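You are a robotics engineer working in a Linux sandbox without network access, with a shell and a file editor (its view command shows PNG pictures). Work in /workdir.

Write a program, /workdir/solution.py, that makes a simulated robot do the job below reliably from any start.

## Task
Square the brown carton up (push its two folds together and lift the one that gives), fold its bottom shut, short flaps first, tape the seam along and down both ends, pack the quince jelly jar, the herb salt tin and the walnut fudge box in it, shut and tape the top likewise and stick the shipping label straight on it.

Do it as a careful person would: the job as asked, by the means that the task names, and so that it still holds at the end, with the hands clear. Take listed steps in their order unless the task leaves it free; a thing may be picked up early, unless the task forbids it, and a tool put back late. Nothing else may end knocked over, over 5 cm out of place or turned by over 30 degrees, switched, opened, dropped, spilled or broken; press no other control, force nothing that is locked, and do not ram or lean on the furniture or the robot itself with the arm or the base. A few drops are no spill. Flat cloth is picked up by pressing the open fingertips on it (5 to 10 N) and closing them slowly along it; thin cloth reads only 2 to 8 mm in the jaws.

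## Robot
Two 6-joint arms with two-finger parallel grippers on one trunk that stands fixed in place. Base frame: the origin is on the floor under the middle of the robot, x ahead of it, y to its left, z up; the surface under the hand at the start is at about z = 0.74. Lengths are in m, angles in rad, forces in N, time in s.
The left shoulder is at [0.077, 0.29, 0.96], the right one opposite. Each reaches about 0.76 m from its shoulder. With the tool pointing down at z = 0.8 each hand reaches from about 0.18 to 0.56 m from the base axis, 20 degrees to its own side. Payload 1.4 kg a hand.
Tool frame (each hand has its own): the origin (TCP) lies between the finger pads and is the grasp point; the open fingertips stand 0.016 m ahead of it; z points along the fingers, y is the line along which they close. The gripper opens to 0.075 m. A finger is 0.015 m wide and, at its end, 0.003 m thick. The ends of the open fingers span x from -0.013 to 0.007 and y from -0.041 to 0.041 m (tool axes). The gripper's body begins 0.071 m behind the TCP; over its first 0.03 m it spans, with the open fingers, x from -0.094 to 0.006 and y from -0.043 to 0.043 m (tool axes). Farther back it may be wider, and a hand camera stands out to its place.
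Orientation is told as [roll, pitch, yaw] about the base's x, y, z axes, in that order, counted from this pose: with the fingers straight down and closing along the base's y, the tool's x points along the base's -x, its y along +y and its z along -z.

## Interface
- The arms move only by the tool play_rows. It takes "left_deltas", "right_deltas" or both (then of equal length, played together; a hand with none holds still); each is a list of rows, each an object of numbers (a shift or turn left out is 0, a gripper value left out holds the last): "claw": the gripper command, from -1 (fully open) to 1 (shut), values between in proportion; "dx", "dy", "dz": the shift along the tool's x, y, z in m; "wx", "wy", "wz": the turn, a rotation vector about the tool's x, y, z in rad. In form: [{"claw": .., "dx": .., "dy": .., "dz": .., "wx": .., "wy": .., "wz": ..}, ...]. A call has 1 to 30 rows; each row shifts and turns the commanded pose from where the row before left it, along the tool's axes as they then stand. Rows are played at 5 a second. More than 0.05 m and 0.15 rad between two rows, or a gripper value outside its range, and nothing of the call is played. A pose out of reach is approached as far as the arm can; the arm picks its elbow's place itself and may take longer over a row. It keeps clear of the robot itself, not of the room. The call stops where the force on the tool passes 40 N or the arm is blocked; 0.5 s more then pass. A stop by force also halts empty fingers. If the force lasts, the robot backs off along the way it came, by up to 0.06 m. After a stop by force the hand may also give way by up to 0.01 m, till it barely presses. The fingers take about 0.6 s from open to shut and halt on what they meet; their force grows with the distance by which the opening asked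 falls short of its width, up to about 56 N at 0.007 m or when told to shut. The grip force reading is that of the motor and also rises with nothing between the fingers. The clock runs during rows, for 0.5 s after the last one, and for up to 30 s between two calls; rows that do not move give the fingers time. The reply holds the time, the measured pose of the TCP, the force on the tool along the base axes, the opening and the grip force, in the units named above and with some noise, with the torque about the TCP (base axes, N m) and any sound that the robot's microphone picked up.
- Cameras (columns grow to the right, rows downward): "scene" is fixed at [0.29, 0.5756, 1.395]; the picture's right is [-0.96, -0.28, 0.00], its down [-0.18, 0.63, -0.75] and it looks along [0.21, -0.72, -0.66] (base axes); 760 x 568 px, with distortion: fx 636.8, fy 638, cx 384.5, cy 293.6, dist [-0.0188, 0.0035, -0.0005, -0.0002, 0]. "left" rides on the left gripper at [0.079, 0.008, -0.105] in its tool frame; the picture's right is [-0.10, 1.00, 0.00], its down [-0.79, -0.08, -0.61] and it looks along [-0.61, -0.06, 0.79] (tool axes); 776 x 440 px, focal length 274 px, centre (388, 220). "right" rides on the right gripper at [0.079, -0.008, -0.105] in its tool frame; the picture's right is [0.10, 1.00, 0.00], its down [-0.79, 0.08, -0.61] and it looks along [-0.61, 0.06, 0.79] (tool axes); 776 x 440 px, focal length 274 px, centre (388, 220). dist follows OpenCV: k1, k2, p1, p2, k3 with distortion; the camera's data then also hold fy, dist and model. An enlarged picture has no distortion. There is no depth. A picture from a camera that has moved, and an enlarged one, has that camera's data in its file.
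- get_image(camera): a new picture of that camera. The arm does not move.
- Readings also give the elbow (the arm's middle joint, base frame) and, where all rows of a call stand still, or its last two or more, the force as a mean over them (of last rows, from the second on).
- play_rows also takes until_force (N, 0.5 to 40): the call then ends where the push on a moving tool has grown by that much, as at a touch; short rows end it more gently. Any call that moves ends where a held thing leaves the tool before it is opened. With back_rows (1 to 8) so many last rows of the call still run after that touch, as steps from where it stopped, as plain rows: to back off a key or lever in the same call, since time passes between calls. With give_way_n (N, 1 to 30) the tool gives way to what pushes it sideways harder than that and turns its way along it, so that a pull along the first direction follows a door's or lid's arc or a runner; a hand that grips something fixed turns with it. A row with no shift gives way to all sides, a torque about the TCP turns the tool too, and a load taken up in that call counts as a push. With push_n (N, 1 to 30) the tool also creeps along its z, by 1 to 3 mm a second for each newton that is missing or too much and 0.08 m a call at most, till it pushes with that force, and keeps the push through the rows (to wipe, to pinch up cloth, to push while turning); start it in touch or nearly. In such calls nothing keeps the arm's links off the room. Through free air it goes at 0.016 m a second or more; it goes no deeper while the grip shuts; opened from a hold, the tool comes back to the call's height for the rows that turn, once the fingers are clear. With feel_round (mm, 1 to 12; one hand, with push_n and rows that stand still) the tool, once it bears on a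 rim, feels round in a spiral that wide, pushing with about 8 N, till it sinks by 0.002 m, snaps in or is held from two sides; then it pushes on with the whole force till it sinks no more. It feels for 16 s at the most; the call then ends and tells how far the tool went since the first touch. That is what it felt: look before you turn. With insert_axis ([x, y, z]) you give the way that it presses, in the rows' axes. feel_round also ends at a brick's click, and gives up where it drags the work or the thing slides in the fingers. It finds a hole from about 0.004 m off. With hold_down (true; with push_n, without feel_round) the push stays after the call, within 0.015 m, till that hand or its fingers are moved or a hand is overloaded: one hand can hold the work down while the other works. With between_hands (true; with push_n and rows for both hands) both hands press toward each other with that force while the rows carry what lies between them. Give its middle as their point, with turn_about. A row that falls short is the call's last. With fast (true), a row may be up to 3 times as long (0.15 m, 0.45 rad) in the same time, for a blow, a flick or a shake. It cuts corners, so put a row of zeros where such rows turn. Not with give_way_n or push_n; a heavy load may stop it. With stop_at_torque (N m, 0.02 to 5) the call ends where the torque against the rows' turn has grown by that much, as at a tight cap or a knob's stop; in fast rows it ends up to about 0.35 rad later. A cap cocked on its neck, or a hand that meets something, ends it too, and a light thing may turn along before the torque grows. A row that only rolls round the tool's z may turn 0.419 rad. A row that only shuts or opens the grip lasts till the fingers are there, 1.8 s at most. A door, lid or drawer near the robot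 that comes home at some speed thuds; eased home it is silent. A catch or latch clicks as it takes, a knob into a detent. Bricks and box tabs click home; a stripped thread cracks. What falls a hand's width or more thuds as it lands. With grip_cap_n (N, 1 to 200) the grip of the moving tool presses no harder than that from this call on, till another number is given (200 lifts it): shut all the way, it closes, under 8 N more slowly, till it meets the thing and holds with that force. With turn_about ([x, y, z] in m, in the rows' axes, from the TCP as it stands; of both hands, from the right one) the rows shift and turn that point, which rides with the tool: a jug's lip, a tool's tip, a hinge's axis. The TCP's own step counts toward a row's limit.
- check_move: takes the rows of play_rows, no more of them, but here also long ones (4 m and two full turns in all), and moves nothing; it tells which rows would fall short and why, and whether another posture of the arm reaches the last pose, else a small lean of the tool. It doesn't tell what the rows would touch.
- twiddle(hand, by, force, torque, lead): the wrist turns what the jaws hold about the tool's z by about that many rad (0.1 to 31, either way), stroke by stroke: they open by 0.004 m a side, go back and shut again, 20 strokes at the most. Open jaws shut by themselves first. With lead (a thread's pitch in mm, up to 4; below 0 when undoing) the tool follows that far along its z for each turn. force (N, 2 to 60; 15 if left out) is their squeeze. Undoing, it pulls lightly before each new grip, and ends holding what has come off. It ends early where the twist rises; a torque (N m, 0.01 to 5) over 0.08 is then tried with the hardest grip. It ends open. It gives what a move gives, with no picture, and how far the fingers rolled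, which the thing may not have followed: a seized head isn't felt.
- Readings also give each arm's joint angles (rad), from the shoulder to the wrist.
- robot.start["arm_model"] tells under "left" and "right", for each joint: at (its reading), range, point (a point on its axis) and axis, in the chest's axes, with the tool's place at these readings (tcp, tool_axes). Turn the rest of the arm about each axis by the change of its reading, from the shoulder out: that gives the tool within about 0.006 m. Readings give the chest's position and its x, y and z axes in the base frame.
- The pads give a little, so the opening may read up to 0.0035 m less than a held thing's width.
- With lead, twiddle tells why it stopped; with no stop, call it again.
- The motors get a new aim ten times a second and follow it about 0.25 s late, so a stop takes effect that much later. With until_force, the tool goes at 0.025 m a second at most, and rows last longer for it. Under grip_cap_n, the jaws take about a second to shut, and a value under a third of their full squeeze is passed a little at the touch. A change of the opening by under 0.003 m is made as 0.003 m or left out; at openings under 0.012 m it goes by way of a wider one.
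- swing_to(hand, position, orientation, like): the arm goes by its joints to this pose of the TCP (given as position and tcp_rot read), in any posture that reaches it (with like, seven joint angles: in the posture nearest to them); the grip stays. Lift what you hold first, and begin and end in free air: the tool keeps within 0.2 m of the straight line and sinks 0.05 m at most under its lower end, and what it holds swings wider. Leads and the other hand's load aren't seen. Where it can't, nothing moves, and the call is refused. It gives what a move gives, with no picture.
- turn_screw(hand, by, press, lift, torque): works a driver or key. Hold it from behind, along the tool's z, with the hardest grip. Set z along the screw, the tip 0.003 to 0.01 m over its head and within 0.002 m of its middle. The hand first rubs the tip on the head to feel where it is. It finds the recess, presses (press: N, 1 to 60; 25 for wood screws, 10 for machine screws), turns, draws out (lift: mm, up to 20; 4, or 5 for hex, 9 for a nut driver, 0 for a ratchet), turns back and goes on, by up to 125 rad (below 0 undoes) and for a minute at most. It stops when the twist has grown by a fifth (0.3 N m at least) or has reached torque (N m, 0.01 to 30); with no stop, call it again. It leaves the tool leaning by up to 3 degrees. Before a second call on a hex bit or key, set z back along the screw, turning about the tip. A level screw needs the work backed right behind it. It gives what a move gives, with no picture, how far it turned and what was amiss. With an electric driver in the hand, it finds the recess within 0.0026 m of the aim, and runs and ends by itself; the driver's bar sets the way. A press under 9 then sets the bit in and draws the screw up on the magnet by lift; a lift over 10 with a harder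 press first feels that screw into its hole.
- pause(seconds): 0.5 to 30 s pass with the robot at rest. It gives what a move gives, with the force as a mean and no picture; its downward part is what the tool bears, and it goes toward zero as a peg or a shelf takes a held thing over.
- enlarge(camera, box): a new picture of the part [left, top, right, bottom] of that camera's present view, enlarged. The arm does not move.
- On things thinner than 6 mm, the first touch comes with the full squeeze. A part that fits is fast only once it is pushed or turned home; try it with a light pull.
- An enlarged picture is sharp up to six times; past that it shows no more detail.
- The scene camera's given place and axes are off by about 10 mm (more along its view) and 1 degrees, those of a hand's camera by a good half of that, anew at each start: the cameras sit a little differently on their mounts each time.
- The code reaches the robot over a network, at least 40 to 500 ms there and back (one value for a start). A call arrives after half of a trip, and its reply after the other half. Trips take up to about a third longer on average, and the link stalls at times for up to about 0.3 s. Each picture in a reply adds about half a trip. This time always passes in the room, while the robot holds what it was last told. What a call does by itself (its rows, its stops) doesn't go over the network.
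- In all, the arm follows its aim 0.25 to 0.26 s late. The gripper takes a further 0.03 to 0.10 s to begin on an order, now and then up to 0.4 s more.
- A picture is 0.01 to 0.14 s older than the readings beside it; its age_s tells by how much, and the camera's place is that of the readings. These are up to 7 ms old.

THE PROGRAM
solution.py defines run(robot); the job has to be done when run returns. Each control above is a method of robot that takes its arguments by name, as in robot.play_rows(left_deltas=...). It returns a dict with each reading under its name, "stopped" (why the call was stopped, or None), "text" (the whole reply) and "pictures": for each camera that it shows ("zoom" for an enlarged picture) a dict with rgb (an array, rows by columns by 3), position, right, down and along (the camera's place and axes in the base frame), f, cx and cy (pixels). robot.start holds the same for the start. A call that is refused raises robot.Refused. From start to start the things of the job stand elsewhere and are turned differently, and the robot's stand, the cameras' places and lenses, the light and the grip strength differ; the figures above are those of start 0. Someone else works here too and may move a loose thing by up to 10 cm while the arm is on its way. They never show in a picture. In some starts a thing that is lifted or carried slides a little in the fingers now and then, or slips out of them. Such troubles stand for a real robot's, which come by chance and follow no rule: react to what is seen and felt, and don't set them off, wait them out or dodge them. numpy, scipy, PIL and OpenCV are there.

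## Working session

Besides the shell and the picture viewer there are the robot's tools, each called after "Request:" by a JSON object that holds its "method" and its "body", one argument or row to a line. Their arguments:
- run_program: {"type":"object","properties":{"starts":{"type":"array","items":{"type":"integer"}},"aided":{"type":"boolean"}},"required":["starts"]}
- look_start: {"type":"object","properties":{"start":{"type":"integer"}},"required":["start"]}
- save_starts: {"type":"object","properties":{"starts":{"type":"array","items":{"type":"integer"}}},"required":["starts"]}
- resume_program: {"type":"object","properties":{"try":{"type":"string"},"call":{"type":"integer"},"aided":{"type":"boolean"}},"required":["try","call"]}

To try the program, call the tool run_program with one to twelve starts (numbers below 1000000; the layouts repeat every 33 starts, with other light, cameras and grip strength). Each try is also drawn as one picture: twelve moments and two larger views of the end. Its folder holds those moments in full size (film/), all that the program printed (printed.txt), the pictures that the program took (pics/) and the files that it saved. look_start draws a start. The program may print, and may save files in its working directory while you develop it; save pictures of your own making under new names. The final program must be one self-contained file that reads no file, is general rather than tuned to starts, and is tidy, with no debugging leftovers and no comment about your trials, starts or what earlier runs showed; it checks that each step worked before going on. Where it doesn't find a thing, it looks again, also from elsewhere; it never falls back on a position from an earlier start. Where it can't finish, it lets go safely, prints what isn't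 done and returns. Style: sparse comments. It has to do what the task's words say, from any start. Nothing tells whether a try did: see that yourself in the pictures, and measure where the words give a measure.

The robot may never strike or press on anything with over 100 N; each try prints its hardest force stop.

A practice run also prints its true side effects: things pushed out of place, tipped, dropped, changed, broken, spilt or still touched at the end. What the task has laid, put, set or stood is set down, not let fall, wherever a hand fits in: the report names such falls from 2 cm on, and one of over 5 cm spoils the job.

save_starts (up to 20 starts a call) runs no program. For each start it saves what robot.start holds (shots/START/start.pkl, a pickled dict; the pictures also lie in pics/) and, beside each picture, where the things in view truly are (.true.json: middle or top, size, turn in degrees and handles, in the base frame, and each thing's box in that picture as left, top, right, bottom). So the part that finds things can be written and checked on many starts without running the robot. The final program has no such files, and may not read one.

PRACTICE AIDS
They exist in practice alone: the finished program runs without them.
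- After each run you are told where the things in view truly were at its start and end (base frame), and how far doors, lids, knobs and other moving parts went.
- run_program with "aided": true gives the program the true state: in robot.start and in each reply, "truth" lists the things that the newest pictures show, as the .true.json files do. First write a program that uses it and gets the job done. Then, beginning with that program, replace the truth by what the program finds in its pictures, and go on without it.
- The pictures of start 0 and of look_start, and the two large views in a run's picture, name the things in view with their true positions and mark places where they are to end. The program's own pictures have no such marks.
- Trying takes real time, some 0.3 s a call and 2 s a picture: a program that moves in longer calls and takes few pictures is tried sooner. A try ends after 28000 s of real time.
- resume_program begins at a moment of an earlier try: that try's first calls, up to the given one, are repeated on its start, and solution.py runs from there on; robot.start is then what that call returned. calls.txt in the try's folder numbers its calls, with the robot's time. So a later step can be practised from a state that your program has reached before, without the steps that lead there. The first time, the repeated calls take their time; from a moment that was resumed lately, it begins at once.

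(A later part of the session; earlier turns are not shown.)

```bash
cd /workdir; cat src/i_shut.py src/j_pack.py src/l_label.py
```

```text
# ---------------------------------------------------------------- shutting an end

SPRING = 0.62  # the part of its bend that a crease keeps


def fold_short_flaps(rig):
    """Each hand bends a short flap in with the pad of a finger, both at once so that the carton stays put.

    Tells whether the flaps gave.
    """
    c, flaps, width = rig.carton, dict(zip(HANDS, SHORTS)), 0.04
    most = {'left': 124 if c.upright() else 140, 'right': 140}  # the left flap must not be bent onto the tin
    slant, tilt, side = grid(range(-48, 49, 8), range(0, 61, 6), (-1, 1))
    R = rx(-rad(tilt)) @ slanted(slant, side)
    pads = np.c_[0 * side + 0.003, -side * width / 2, 0 * side + 0.014]
    options = pose(R) @ shift(-pads)
    points, cost = beyond_tips(width), abs(slant) * .003 + abs(tilt - 15) * .006
    creases = {hand: c.flap(*flaps[hand], 0) @ shift(EX * SIDE[hand] * 0.01) for hand in HANDS}
    F = {hand: pose(axes(creases[other_of(hand)][:3, 3] - T[:3, 3], T[:3, 0]), T[:3, 3])
         for hand, T in creases.items()}

    def spot(hand, part, out=0.0, up=0.0):
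        return F[hand] @ shift(rx(rad(most[hand]) * part) @ [0, 0.055 + up, -CARD / 2 - out])

    def bent(part):
        return c.but(flaps={flaps[hand]: rad(most[hand]) * part for hand in HANDS})

    H, halfway = {}, {'halfway': box(c.lid(), [-.01, -.2, 0], [0, .2, .3])}
    for turn, hand in enumerate(HANDS * 2):
        other = other_of(hand)
        stages = [(spot(hand, *way), {**rig.solids(carton=bent(way[0]).solids([flaps[hand]])),
                                      **(rig[other].solids(spot(other, *way) @ H[other], width) if H else halfway)})
                  for way in ((0, .025, .03), (0,), (.3,), (.6,), (.92,))]
        k, merit = rig[hand].best_of(options, stages, points, cost, .015)
        need(merit > 0.1 or turn < 2, f'the {hand} hand finds no way to fold a short flap')
        H[hand], rig[hand].point = options[k], pads[k]

    def follow(parts, force, step, *off):
        pushes = {hand: F[hand][:3, :3] @ rx(rad(most[hand]) * parts[-1]) @ EZ * force for hand in HANDS}
        rig.move(**{hand: [spot(hand, part, *off) @ H[hand] for part in parts] for hand in HANDS}, step=step,
                 pushes=pushes)

    def reached(hand):
        return heading(apply(inv(F[hand]) @ rig[hand].now(), rig[hand].point)[1:])

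    rig.travel(**{hand: spot(hand, 0, .025, .03) @ H[hand] for hand in HANDS}, jaws=dict.fromkeys(HANDS, width))
    rig.confirm()
    rig.expect(c, bent(0.35))
    follow([0], 0, .015, .008)
    rig.settle(*HANDS)
    follow([.06], 2.5, .012)
    follow(np.linspace(.06, .22, 5), 3.3, .012)
    follow(np.linspace(.22, .4, 4), 3.3, .012)
    rig.debug(f'gave {np.degrees([*map(reached, HANDS)]).round()}')
    gave = min(map(reached, HANDS)) > rad(20)
    if gave:
        follow(np.linspace(.4, .7, 5), 3.3, .012)
        follow(np.linspace(.7, 1, 5), 3.3, .012)
        rig.call('pause', seconds=4)
        rig.debug('bent')
    rig.expect(c.but(flaps={flaps[hand]: SPRING * reached(hand) for hand in HANDS}))
    follow(np.linspace(1, .47, 8) if gave else [.2, -.05], 0, .02)
    rig.move(**{hand: rig[hand].aim @ shift(-EZ * .03) for hand in HANDS})
    for arm in rig.arms.values():
        arm.point = TIP
    rig.review()
    return gave


def pinch_end(rig, flap, others):
    """The left hand takes an upright long flap by its near end. Returns the hold."""
    c, way = rig.carton, 1 if flap == FRONT else -1
    holds, slant, _ = pinches(way * np.arange(48, 97, 8), -way * np.array([.08, .07]), 0.018)
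    solids = {**rig.solids(carton=c.solids([flap, *SHORTS])), **others}
    stages = [(c.flap(*flap, rad(angle)), solids, -EZ * 2) for angle in (0, 40, 76)]
    H = holds[rig['left'].select('bend a long flap', holds, stages, hand_points(0.01), abs(abs(slant) - 80) * .002)]
    rig.travel(left=c.flap(*flap) @ H @ shift(-EZ * 0.045), jaws={'left': 0.04})
    A = rig.confirm().flap(*flap) @ H
    rig.expect(c.but(flaps={flap: rad(45), **dict.fromkeys(SHORTS, rad(87))}))
    rig.move(left=[A @ shift(-EZ * 0.03), A], step=0.015)
    rig.settle('left')
    rig.grip('left', [.02, .01, 0], 4)
    pinched(rig, 'left')
    return H


def bend(rig, flap, H, first, last, down):
    poses = [rig.carton.flap(*flap, rad(angle)) @ H for angle in np.linspace(first, last, 8)]
    rig.move(left=poses, step=0.012, pushes={'left': -EZ * down})
    need(gap(rig['left'].now(), poses[-1])[0] < 0.03, 'a long flap does not bend')


def let_spring(rig, flap, H):
    bend(rig, flap, H, 80, 48, 0)
    rig.grip('left', 0.025, 3)
    rig.move(left=rig['left'].aim @ shift(-EZ * 0.05), step=0.02)
    rig.review()


def bend_front_flap(rig):
    """Bends the first long flap till it stays half shut, while the right hand holds the short ones down."""
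    c = rig.carton
    lid = c.lid()
    tilt, aside = grid(range(8, 29, 2), np.arange(.012, .041, .004))
    holds = pose(rx(-rad(tilt)) @ axes(-EZ, EY), np.c_[0 * tilt, aside, 0 * tilt - 0.011]) @ shift(-TIP)
    back = 7 + np.clip(np.degrees(c.flaps.get(BACK, 0)), -4, 0)
    stages = [(lid @ shift([0, .01, .06]), rig.solids(carton=c.folded(0, back, 80).solids())),
              *((lid, rig.solids(carton=c.folded(angle, back).solids(SHORTS))) for angle in (0, 20, 40, 60, 75))]
    hold = lid @ holds[rig['right'].select('hold the short flaps', holds, stages, hand_points(OPEN))]
    H = pinch_end(rig, FRONT, rig['right'].solids(hold, OPEN, -EZ * 4))
    rig.travel(right=raised(hold, 0.035) @ shift(-EZ * 0.03), jaws={'right': OPEN})
    rig.settle('right')
    rig.move(right=[raised(hold, 0.03), hold], step=0.015, pushes={'right': -EZ * 4})
    rig.press(2, right=-EZ * 4)
    rig.debug('held')
    need(rig['right'].now()[2, 3] < hold[2, 3] + 0.016, 'the short flaps do not go down')
    bend(rig, FRONT, H, 0, 80, 2)
    rig.debug('rolled')
    rig.move(right=raised(hold, 0.02) @ shift(-EZ * 0.045), pushes={'right': 0 * EZ})
    rig.believe(c.folded(80, 0, 90))
    rig.travel(right=REST['right'])
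    let_spring(rig, FRONT, H)


def bend_back_flap(rig):
    H = pinch_end(rig, BACK, {})
    rig.press(left=-EZ * 2.5)
    bend(rig, BACK, H, 0, 80, 2.5)
    rig.call('pause', seconds=4)
    rig.debug('rolled')
    let_spring(rig, BACK, H)


def hold_shut(rig, others):
    """The left hand presses both long flaps down with its open fingertips, and stays clear of the other solids."""
    shut, point = rig.carton.folded(90, 90, 90), np.array([.005, 0, .016])
    lid = shut.lid()
    tilt, along = grid(range(30, 76, 5), (.04, .06, .08))
    holds = pose(ry(rad(tilt)) @ axes(-EZ, EX), along[:, None] * EX) @ shift(-point)
    around = rig.solids(carton=shut.solids([FRONT, BACK, *SHORTS]))
    stages = [(raised(lid, 0.07), rig.solids()), *((lid, {**around, **solids}, -EZ * 17) for solids in others),
              (raised(lid, 0.025), grown(others[-1], 0.01))]
    cost = tilt * .004 + along * 2
    H = lid @ holds[rig['left'].select('hold the flaps down', holds, stages, hand_points(.03), cost, .02)]
    rig['left'].point = point
    rig.things['carton'] = shut.folded(40, 40).solids()
    rig.travel(left=raised(H, 0.08), jaws={'left': OPEN})
    rig.confirm()
    rig.expect(shut, shut.folded(48, 48, 87))
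    rig.move(left=raised(H, 0.05))
    rig.settle('left')
    angles, radius = rad(np.r_[np.linspace(40, 90, 14), 90, 90]), 0.058
    widths = np.minimum(OPEN, SHORT + CARD - 2 * radius * np.sin(angles) + CARD * np.cos(angles))
    pushes = -EZ * np.interp(np.arange(16), [-1, 3, 8, 15], [0, 5, 8, 11])[:, None]
    rig.play({'left': [raised(H, radius * np.cos(angle)) for angle in angles]}, {'left': widths}, {'left': pushes})
    rig.debug('pressed')
    need(rig['left'].now()[2, 3] < H[2, 3] + 0.012, 'the long flaps do not go down')
    rig.believe(shut)
    return rig.see_carton(shut)
# ---------------------------------------------------------------- loose things

# For each: its width in the jaws, their opening, their squeeze, its weight and its centre of mass.
GRIPS = {'box': (.05, OPEN, 12, 1.2, (0, 0, .018)), 'jar': (.054, OPEN, 25, 2.2, (0, 0, .037)),
         'tin': (.052, OPEN, 20, 1.2, (0, 0, .03)), 'gun': (.022, .055, 200, 4.5, (.02, 0, .029))}
# For each good: its place on the carton's floor, its lean toward the middle, the tool's pitch, and the grip's place.
STOWAGE = {'box': ((0, -.038), -20, -5, .01), 'jar': ((0, .034), 12, 10, 0), 'tin': ((.067, .03), 12, 5, 0)}
FLOOR = 2 * CARD + 0.0005


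def over(rig, name, G):
    return [(raised(G, up), rig.solids(None, [name])) for up in (0, .06)]


def pick_up(rig, hand, name, holds, cost=0.0):
    """Takes a thing with the best of the holds and lifts it a little. Returns the hold as it came out."""
    arm, (width, jaws, squeeze, weight, centre) = rig[hand], GRIPS[name]
    for _ in range(5):
        before = rig.places[name]
        roll = np.abs(arm.angles(before @ holds)[:, 5]) * 0.05
        H = holds[arm.select(f'take the {name}', holds, over(rig, name, before), hand_points(jaws), cost + roll)]
        rig.travel(**{hand: raised(before @ H, 0.065)}, jaws={hand: jaws})
        G = rig.see(name, hand)
        if (np.array(gap(G, before)) > [0.02, 0.2]).any():
            continue
        rig.move(**{hand: [raised(G @ H, 0.045), G @ H]}, step=0.02)
        if arm.now()[2, 3] < arm.aim[2, 3] + 0.011:
            rig.settle(hand)
            rig.grip(hand, 0, grip_cap_n=squeeze)
        if abs(arm.width - width) < 0.006:
            H = inv(G) @ arm.now()
            arm.carry(apply(inv(H), points_of(name)), weight, apply(inv(H), centre), (name, H))
            del rig.things[name]
            rig.move(**{hand: raised(G @ H, 0.03)}, step=0.02)
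            return H
        let_go(rig, hand, jaws)
        rig.move(**{hand: raised(G @ H, 0.065)})
    raise Failed(f'the {name} could not be gripped')


def let_go(rig, hand, width):
    rig[hand].carry()
    rig[hand].point = TIP
    rig.grip(hand, width, 4, grip_cap_n=200)


def put_down(rig, hand, G):
    name, H = rig[hand].held
    rig.travel(**{hand: raised(G @ H, 0.03)})
    rig.move(**{hand: raised(G @ H, 0.004)}, step=0.012)
    rig[hand].carry()
    rig.note(name, G)
    rig.move(**{hand: raised(G @ H, -0.001)}, step=0.005)
    let_go(rig, hand, GRIPS[name][1])
    rig.move(**{hand: raised(G @ H, 0.065)})
    rig.see(name, hand)


def holds_on(name, pitches, along=0.0):
    """The tool's poses on a good, with the fingertips a little under its top, and the pitch of each."""
    yaw, pitch = grid((0, 180) if name == 'box' else range(0, 360, 15), pitches)
    R = rz(rad(yaw)) @ ry(rad(pitch)) @ axes(-EZ, EX)
    depth = 0.018 if name == 'box' else 0.023
    return pose(R, rz(rad(yaw)) @ EX * along + EZ * (GOODS[name][2] - depth)) @ shift(-TIP), pitch


def move_good(rig, name, spots, cost, suits=lambda G: True):
    """The left hand takes a good to the cheapest free spot that suits."""
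    holds, pitch = holds_on(name, range(-45, 36, 10))
    radius, P = np.hypot(*GOODS[name][:2]) / 2, np.c_[spots, np.full(len(spots), TABLE + 0.015)]
    cost = cost + 8 * np.maximum(0, radius + 0.035 - rig.room(P, [name]))
    inside = rig.on_table(P)
    spots = spots[inside > 0.036][np.argsort((cost + 5 * np.maximum(0, 0.055 - inside))[inside > 0.036])][:60]
    need(len(spots), f'there is no room for the {name}')
    arm, turns = rig['left'], pose(rz(rad(np.arange(0, 360, 10))))
    reach = np.mean([arm.solve(planar(*spot, 0) @ turns[::3, None] @ holds)[1] > 0.3 for spot in spots[:20]], (0, 1))
    H = pick_up(rig, 'left', name, holds, abs(abs(pitch) - 20) * .008 - reach)
    for spot in spots:
        G = planar(*spot, 0)
        q, margin = arm.solve(G @ turns @ H)
        good = (rig.room(apply(G @ turns, points_of(name)), [name]).min(1) > 0.015) & (margin > 0.15)
        good[good] = [suits(G @ turn) for turn in turns[good]]
        k, merit = arm.best_of(turns @ H, over(rig, name, G), hand_points(OPEN), abs(q[:, 5]) * 0.1 + ~good)
        if merit > 0.5 and good[k]:
            put_down(rig, 'left', G @ turns[k])
            return
    raise Failed(f'there is no room for the {name}')


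def make_room(rig, flat, sliding):
    """Moves the goods that stand where the carton or the left hand will pass."""
    half = Carton(flat, rad(45))
    states = [Carton(flat, FLAT), Carton(flat, rad(105)), *plan_standing(rig, half)[3],
              *(standing(*SQUARED, rad(angle)) for angle in (90, 140)), standing(*TURNED)]
    hand = [flat @ on_strip(-.145, 0) @ plan_opening(rig, flat)[0]]
    if sliding:
        hand += [T @ shift(-EX * .01) @ plan_slide(rig, rig.carton.frame, flat)[0]['left'] for T in (rig.carton.frame, flat)]
    swept = np.vstack([*(state.points() for state in states), *apply(np.array(hand), hand_points(0))])
    spots = np.c_[tuple(grid(np.arange(.27, .55, .02), np.arange(0, .42, .02)))]
    for name in sorted(GOODS, key=lambda name: -rig.places[name][1, 3]):
        low = swept[swept[:, 2] < TABLE + GOODS[name][2] + 0.03]
        if distance(rig.things[name][''], low).min() < 0.025:
            away = np.linalg.norm(spots[:, None] - low[:, :2], axis=2).min(1) - GOODS[name][0] / 2
            near = np.linalg.norm(spots - rig.places[name][:2, 3], axis=1)
            move_good(rig, name, spots, near + 10 * np.maximum(0, 0.05 - away))


def stow(rig, name):
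    """The right hand sets a good down in the carton, leaning so that the hand stays clear of the walls."""
    (x, y), lean, pitch, along = STOWAGE[name]
    holds = holds_on(name, [pitch], along)[0]

    def in_reach(G):
        return rig['right'].best_of(holds, over(rig, name, G), hand_points(OPEN))[1] > 0.6

    if not in_reach(rig.places[name]):
        spots = np.c_[tuple(grid(np.arange(.29, .48, .02), np.arange(-.06, .11, .02)))]
        move_good(rig, name, spots, np.linalg.norm(spots - [.32, -.02], axis=1), in_reach)
    rig.travel(left=REST['left'])
    pick_up(rig, 'right', name, holds)
    lid = rig.see_carton(rig.carton).lid()
    floor = planar(*lid[:2, 3], heading(lid[:3, 0]), TABLE + FLOOR)
    edge = -np.sign(y) * GOODS[name][1] / 2 * EY

    def inside(up, part):
        T = floor @ shift(np.array([x, y * part, up]) + edge) @ pose(rx(rad(lean) * part)) @ shift(-edge)
        return rig['right'].within_reach(T @ holds[0])

    way = [inside(*point) for point in ((.198, 0), (.15, 0), (.1, .3), (.06, .75), (.015, 1))]
    rig.travel(right=way[0])
    rig.move(right=way[1:], step=0.025)
    rig.settle('right')
    rig.move(right=inside(-0.002, 1), step=0.008)
    rig.debug('stowed')
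    let_go(rig, 'right', GOODS[name][1] + 0.01)
    del rig.places[name]
    rig.move(right=[inside(0, 1) @ shift(-EZ * 0.03), *way[2:0:-1], inside(0.18, 0)], step=0.025)
    rig.travel(right=REST['right'])
# ---------------------------------------------------------------- the label

def plan_label(rig, L, lid):
    """A pinch on the label's overhanging corner, how the label tips in it on the stand, and its place on the lid."""
    slant, side, roll, turn, first, last = grid(range(15, 76, 15), (-1, 1), (-1, 1), (0, 180), range(0, 31, 5),
                                                (5, 10, 15))
    ahead, up = np.c_[np.cos(rad(slant)), -side * np.sin(rad(slant)), 0 * slant], roll[:, None] * EZ
    tips = np.c_[0 * slant - 0.03, side * 0.02, 0 * slant]
    holds = pose(np.stack([np.cross(up, ahead), up, ahead], -1), tips) @ shift(-TIP)

    def tipped(pitch, across):
        corner = np.c_[0 * slant + LABEL[0] / 2, -side * across, 0 * slant]
        return shift(corner) @ pose(rotv(np.cross(EZ, ahead) * rad(pitch)[:, None])) @ shift(-corner)

    taken = tipped(first, 0.02)
    places = pose(rz(rad(turn))) @ shift(side[:, None] * EY * 0.037)
    laid = places @ tipped(last, LABEL[1] / 2)
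    meeting = pose((taken @ holds)[:, :3, :3], tips) @ shift(-TIP)
    low = pose((laid @ holds)[:, :3, :3], apply(places @ holds, TIP) + EZ * 0.006) @ shift(-TIP)
    options = np.array([meeting @ shift(-EZ * 0.04), meeting, taken @ holds, laid @ holds, low @ shift(-EZ * 0.04)])
    stages = [(T, rig.solids(without=['sheet'])) for T in (L, L, L, lid, lid)]
    k = rig['left'].select('place the label', options, stages,
                           beyond_tips(0.01), first * .012 + last * .015 + abs(slant - 60) * .003, 0.008)
    return holds[k], meeting[k], taken[k], places[k], laid[k], low[k]


def take_label(rig, lid):
    """The left hand pinches the label's overhanging corner and lifts it off its stand. Returns the plan for it."""
    L = raised(rig.see('label', 'left', closely=True), LABEL_HEIGHT)
    H, meeting, taken, place, laid, low = plan_label(rig, L, lid)
    rig.travel(left=L @ meeting @ shift(-EZ * 0.04), jaws={'left': 0.035})
    del rig.things['sheet']
    rig.move(left=L @ meeting, step=0.015)
    rig.settle('left')
    parts = np.linspace(0, 1, 7)
    rig.play({'left': [between(L @ meeting, L @ taken @ H, t) for t in parts] + [L @ taken @ H] * 2},
             {'left': 0.024 * (1 - parts)})
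    rig.move(left=raised(rig['left'].aim, 0.025), step=0.008)
    rig['left'].carry(apply(inv(H), shell([*-LABEL / 2, 0], [*LABEL / 2, 0], .02)))
    return H, lid @ place, lid @ laid @ H, lid @ low


def see_label(rig, L, loose):
    """How the label lies off the pose L, if clearly so, as a motion in the level plane, and its outline's share."""
    def motion(x):
        return shift(L[:3, 3] + [*x[:2], 0]) @ pose(rz(x[2])) @ shift(-L[:3, 3])

    def model(x):
        return [([plate(nudge(motion(x) @ L, [0, 0, *x[3:], 0]), -LABEL / 2, LABEL / 2, 0)], LIGHT)]

    views = rig.glance(apply(L, shell([-.09] * 3, [.09] * 3, 1)))
    for aside in (.5, 0, None):
        x, share, errors = fit(views, model, np.zeros(6), [.01, .01, .2, *np.array([.005, .15, .15]) * loose],
                               (.02, .012, .008, .004, .003))
        rig.debug_label(views, L, x, share, errors)
        off = np.hypot(*x[:2]) > 0.006 or abs(x[2]) > rad(3)
        if aside is None or (share > 0.55 and errors[:2].max() < 0.003 and not off):
            return motion(x * off), share
        views += rig.visit('right', L[:3, 3], [.3, aside, -1], 0.28)


def stick_label(rig):
    """The left hand lays the label on one half of the lid; the right one presses it on, part by part."""
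    left, lid = rig['left'], rig.see_carton(rig.carton).lid()
    H, D, T, low = take_label(rig, lid)
    rig.travel(left=raised(T, 0.03))
    rig.settle('left')
    left.carry()
    off, share = see_label(rig, left.now() @ inv(H), 1)
    need(share > 0.3, 'the label is not in the fingers')
    back = rig.see_carton(rig.carton).lid() @ inv(lid)
    D, T, low = back @ D, back @ inv(off) @ T, back @ inv(off) @ low
    dabs = [D @ shift([u, v, 0]) for u, v in ((.025, 0), (.042, 0), (.008, 0), (-.012, 0), (-.04, 0))]
    stages = [*((dabs[0], {**rig.solids(), **left.solids(low @ shift(-EZ * back), .01)}) for back in (0, .04)),
              (raised(dabs[0], .04), {**rig.solids(), **left.solids(raised(T, .03), .01)}),
              (dabs[1], rig.solids()), (dabs[-1], rig.solids())]
    K = rig['right'].choose('press the label on', stages, lambda R: 0.5 * np.arccos(-R[:, 2, 2]))

    def dab(P):
        rig.move(right=[raised(P @ K, .015), raised(P @ K, .003)], step=.015)
        rig.move(right=P @ K, step=.005, pushes={'right': -EZ * 6})

    def lift():
        rig.press(right=0 * EZ)
        rig.move(right=raised(rig['right'].aim, .015))

    rig.move(left=raised(T, 0.02))
    rig.settle('left')
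    rig.move(left=[T, low], step=.008)
    rig.travel(right=raised(dabs[0] @ K, .04), jaws={'right': 0})
    dab(dabs[0])
    rig.grip('left', .008, 3)
    rig.move(left=raised(low, .002) @ shift(-EZ * .04), step=.008)
    rig.travel(left=REST['left'])
    for P in dabs[1:]:
        lift()
        dab(P)
    lift()
    rig.travel(right=REST['right'])
    rig.label = D


def check_label(rig):
    off, share = see_label(rig, rig.label, 0.02)
    need(share > 0.3, 'the label is not on the lid')
    need(abs(heading(off[:3, 0])) < rad(10), 'the label is on askew')
```

```bash
cd /workdir; cat src/g_seeing.py; cat tmp/ed.py
```

```text
# ---------------------------------------------------------------- seeing the things

# Weights on a view's colours under which each kind of surface stands out from the table by about 1.
CARDBOARD, LIT_CARDBOARD = (1, 4.4, .6), (0, 1.5, 1.2)
PURPLE, GOLD, GREEN, RED, LIGHT, DARK = (0, -1.5, 0), (-.5, 1.5, 1), (-2.5, .3, 0), (1, -1, 0), (0, -.5, 1), (0, 0, -1)
FLAT = rad(2)


def plate(T, lo, hi, z):
    return box(T, [*lo, z - 1e-4], [*hi, z])


def disc(T, radius, z):
    return cylinder(T, radius, z - 1e-4, z)


def flat_carton(x):
    panels = Carton(planar(*x), FLAT).panels()
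    return [([plate(T, lo[:2], hi[:2], lo[2]) for name, T, lo, hi in panels if np.ravel(name)[0] in ('left', 'back')],
             LIT_CARDBOARD)]


def appearance(name):
    """The model of a loose thing, by its x, y and yaw."""
    def model(x):
        T = planar(*x)
        if name == 'box':
            return [(list(solids_of(name, T).values()), PURPLE)]
        if name == 'jar':
            return [([disc(T, .0235, .073)], GOLD)]
        if name == 'tin':
            return [([disc(T, .0265, .059)], (0, 0, 1.3)), ([cylinder(T, .0255, 0, .04)], GREEN)]
        if name == 'gun':
            return [([box(T, [-.149, -.027, .014], [-.026, -.007, .044]), disc(T @ shift([.037, .008, 0]), .0365, .053)], RED)]
        return [([plate(T, -LABEL / 2, LABEL / 2, LABEL_HEIGHT)], LIGHT)]
    return model


SYMMETRY = {'box': np.pi, 'jar': 0, 'tin': 0, 'gun': 2 * np.pi, 'label': np.pi}


def find(views, name, middle, radius):
    """Looks for a thing all over a disc. Returns its x, y and yaw, and the share of its outline that is there."""
    model, step = appearance(name), 0.008
    yaws = np.arange(0, SYMMETRY[name] + 1e-6, rad(8 if name == 'gun' else 15))
    x = scan(views, model, [(*middle, yaw) for yaw in yaws], radius, step)[0]
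    return fit(views, model, x, (.02, .02, .2 if SYMMETRY[name] else 1e-6))[:2]


def find_flat(views):
    """The flat carton's x, y and yaw; the slots between its flaps tell which way round it lies."""
    def sheet(x):
        return [([plate(planar(*x), [-.177, -.125], [.177, .125], .01)], CARDBOARD)]

    def slot_darkness(x):
        P = np.stack(np.meshgrid(np.arange(.02, .06, .002), np.arange(.065, .11, .005), [.011]), -1)[:, :, 0]
        light = np.array([view.read(view.colour[..., 2], apply(planar(*x), P * [1, end, 1])).mean(0)
                          for view in views for end in ENDS.values()])
        return np.nansum(np.median(light, 1) - light.min(1))

    x, score = scan(views[::2], sheet, [(.45, -.17, yaw) for yaw in rad(np.arange(0, 180, 8))], 0.3, 0.016)
    need(score > 0.3, 'the flat carton is not to be seen')
    x = fit(views, sheet, x, (.03, .03, .2), (.02, .012))[0]
    ways = [np.r_[x[:2] - rz(yaw)[:2, 0] * SHORT / 2, yaw] for yaw in (x[2], x[2] - np.pi)]
    return fit(views, flat_carton, max(ways, key=slot_darkness), (.03, .03, .2))[0]


def fit_carton(views, c, radius):
    """Fits the carton's place and folds. Returns it, the share of its outline that is there, and the error left."""
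    middle, flat = c.middle(), c.angle == FLAT
    loose = [(name, end) for name in CREASE for end in ENDS if not flat and c.flaps.get((name, end)) != np.pi / 2]
    stiff = flat or len(loose) < 8
    spread = [.02, .02, .15, 1e-4 if flat else .02 if stiff else .15, *(.2 if end == 'bottom' else .06 for _, end in loose)]

    def shaped(x):
        return c.but(planar(*x[:3], 0) @ shift(-middle * [1, 1, 0]) @ c.frame, c.angle + x[3] * (not flat),
                     {key: c.flaps.get(key, 0) + bend for key, bend in zip(loose, x[4:])})

    def model(x):
        s = shaped(x)
        return flat_carton([*s.frame[:2, 3], heading(s.frame[:3, 0])]) if flat else [(list(s.solids().values()), CARDBOARD)]

    x = np.r_[middle[:2], np.zeros(len(spread) - 2)]
    for turns, reach, step in ((np.arange(-40, 41, 8), radius, .015), (np.arange(-8, 9, 4), .04, .008)) if radius else ():
        x = scan(views, model, [x + turn * np.eye(len(x))[2] for turn in rad(turns)], reach, step)[0]
    x, share, errors = fit(views, model, x, spread, (.02, .012, .008, .005, .004))
    return shaped(x), share, np.linalg.norm(errors[:4] * [1, 1, .1, .07])


def short_of_flap(view, C, tip):
    """How far the flat carton's upper flap begins beyond a fingertip, along the carton's y."""
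    eye, tip = apply(inv(C), [view.eye, tip])
    level = eye + (tip - eye) * (eye[2] - 0.0095) / (eye[2] - tip[2])
    offsets = np.arange(-160, 141) / 4000
    P = apply(C, level + np.stack(np.meshgrid(np.arange(-.04, -.009, .002), offsets, [0]), -1)[:, :, 0])
    light, tan = (np.ma.masked_invalid(view.read(view.tinted(tint), P)).mean(1).filled(np.nan)
                  for tint in ((0, 0, 1), (0, 3, .5)))
    line = np.minimum(np.roll(light, 8), np.roll(light, -8)) - light
    score = line + np.roll(line, 30) + np.roll(tan, 18) - np.roll(tan, 42)
    return offsets[45 + np.nan_to_num(score[45:-10], nan=-9).argmax()]


def plan_view(views, things):
    """Cells on the table's plane, and how much lighter than the table each mostly looks (nan at known things)."""
    cells = np.stack(np.meshgrid(np.arange(10, 90) / 100, np.arange(-100, 55) / 100, [TABLE]), -1)[:, :, 0]
    known = [solid for solids in things.values() for solid in solids.values()]
    away = np.min([distance(solid, cells + EZ * z) for solid in known for z in (.005, .03)], 0)
    beside = np.min([distance(solid, cells) for solid in things['carton'].values()], 0) < 0.06
    layers = []
    for camera in {view.camera for view in views}:
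        light = np.array([np.where(pierces(known, view.eye, cells.reshape(-1, 3) - view.eye).reshape(away.shape),
                                   np.nan, view.read(view.tinted((0, 1, 1), 1.5), cells, 0))
                          for view in views if view.camera == camera])
        layers += list(light - np.nanmedian(light[:, beside & (away > 0.02)]))
    return cells, np.where(away > 0.025, np.ma.median(np.ma.masked_invalid(layers), 0).filled(np.nan), np.nan)


def map_table(views, things, middle):
    """A frame on the table's right front corner (x to the back), its width, and boxes round unknown things on it."""
    cells, light = plan_view(views, things)
    along, deep = np.meshgrid(np.arange(-100, 101) / 100, np.arange(-35, 36) / 100)

    def turned(yaw):
        P = apply(planar(*middle, yaw), np.stack([deep, along, 0 * deep], -1))
        return map_coordinates(light, (P - cells[0, 0])[..., 1::-1].transpose(2, 0, 1) * 100, order=1, cval=np.nan)

    def edge(F):
        step = np.nansum(np.clip(F[:-2] - F[2:], -0.25, 0.25), 1)
        return step.max(), step.argmax() + 1

    yaw = max(rad(np.arange(-60, 60, 1.0)), key=lambda yaw: edge(turned(yaw)[:30, 50:150])[0])
    F = turned(yaw)
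    front = edge(F[:30, 50:150])[1]
    right, left = (1 - edge(side[:70])[1] / 100 for side in (F[front:].T, F[front:].T[::-1]))
    table, others = planar(*middle, yaw) @ shift([deep[front, 0], -right, 0]), {}
    P = apply(inv(table), cells)
    on = (P[..., 0] > 0.03) & (P[..., 1] > 0.03) & (P[..., 1] < right + left - 0.03) & (cells[..., 0] > 0.2)
    odd = cv2.morphologyEx(np.uint8(on & ((light > 0.6) | (light < -0.45))), cv2.MORPH_OPEN, np.ones((5, 5)))
    count, patches = cv2.connectedComponents(odd)
    for k in range(1, count):
        lo, hi = P[patches == k].min(0), P[patches == k].max(0)
        others[k] = box(table, lo, hi + EZ * min((hi - lo).max() / 2, 0.2))
    return table, right + left, others
def edit(f,*pairs):
    s=open(f).read()
    for a,b in pairs:
        assert s.count(a)==1,(f,a,s.count(a))
        s=s.replace(a,b)
    open(f,'w').write(s)
def cut(f,a,b,new):
    """replace from the start of a up to the start of b (b=None: end)"""
    s=open(f).read(); assert s.count(a)==1,(f,a,s.count(a)); i=s.index(a); j=len(s) if b is None else s.index(b,i+1)
    open(f,'w').write(s[:i]+new+s[j:])
```

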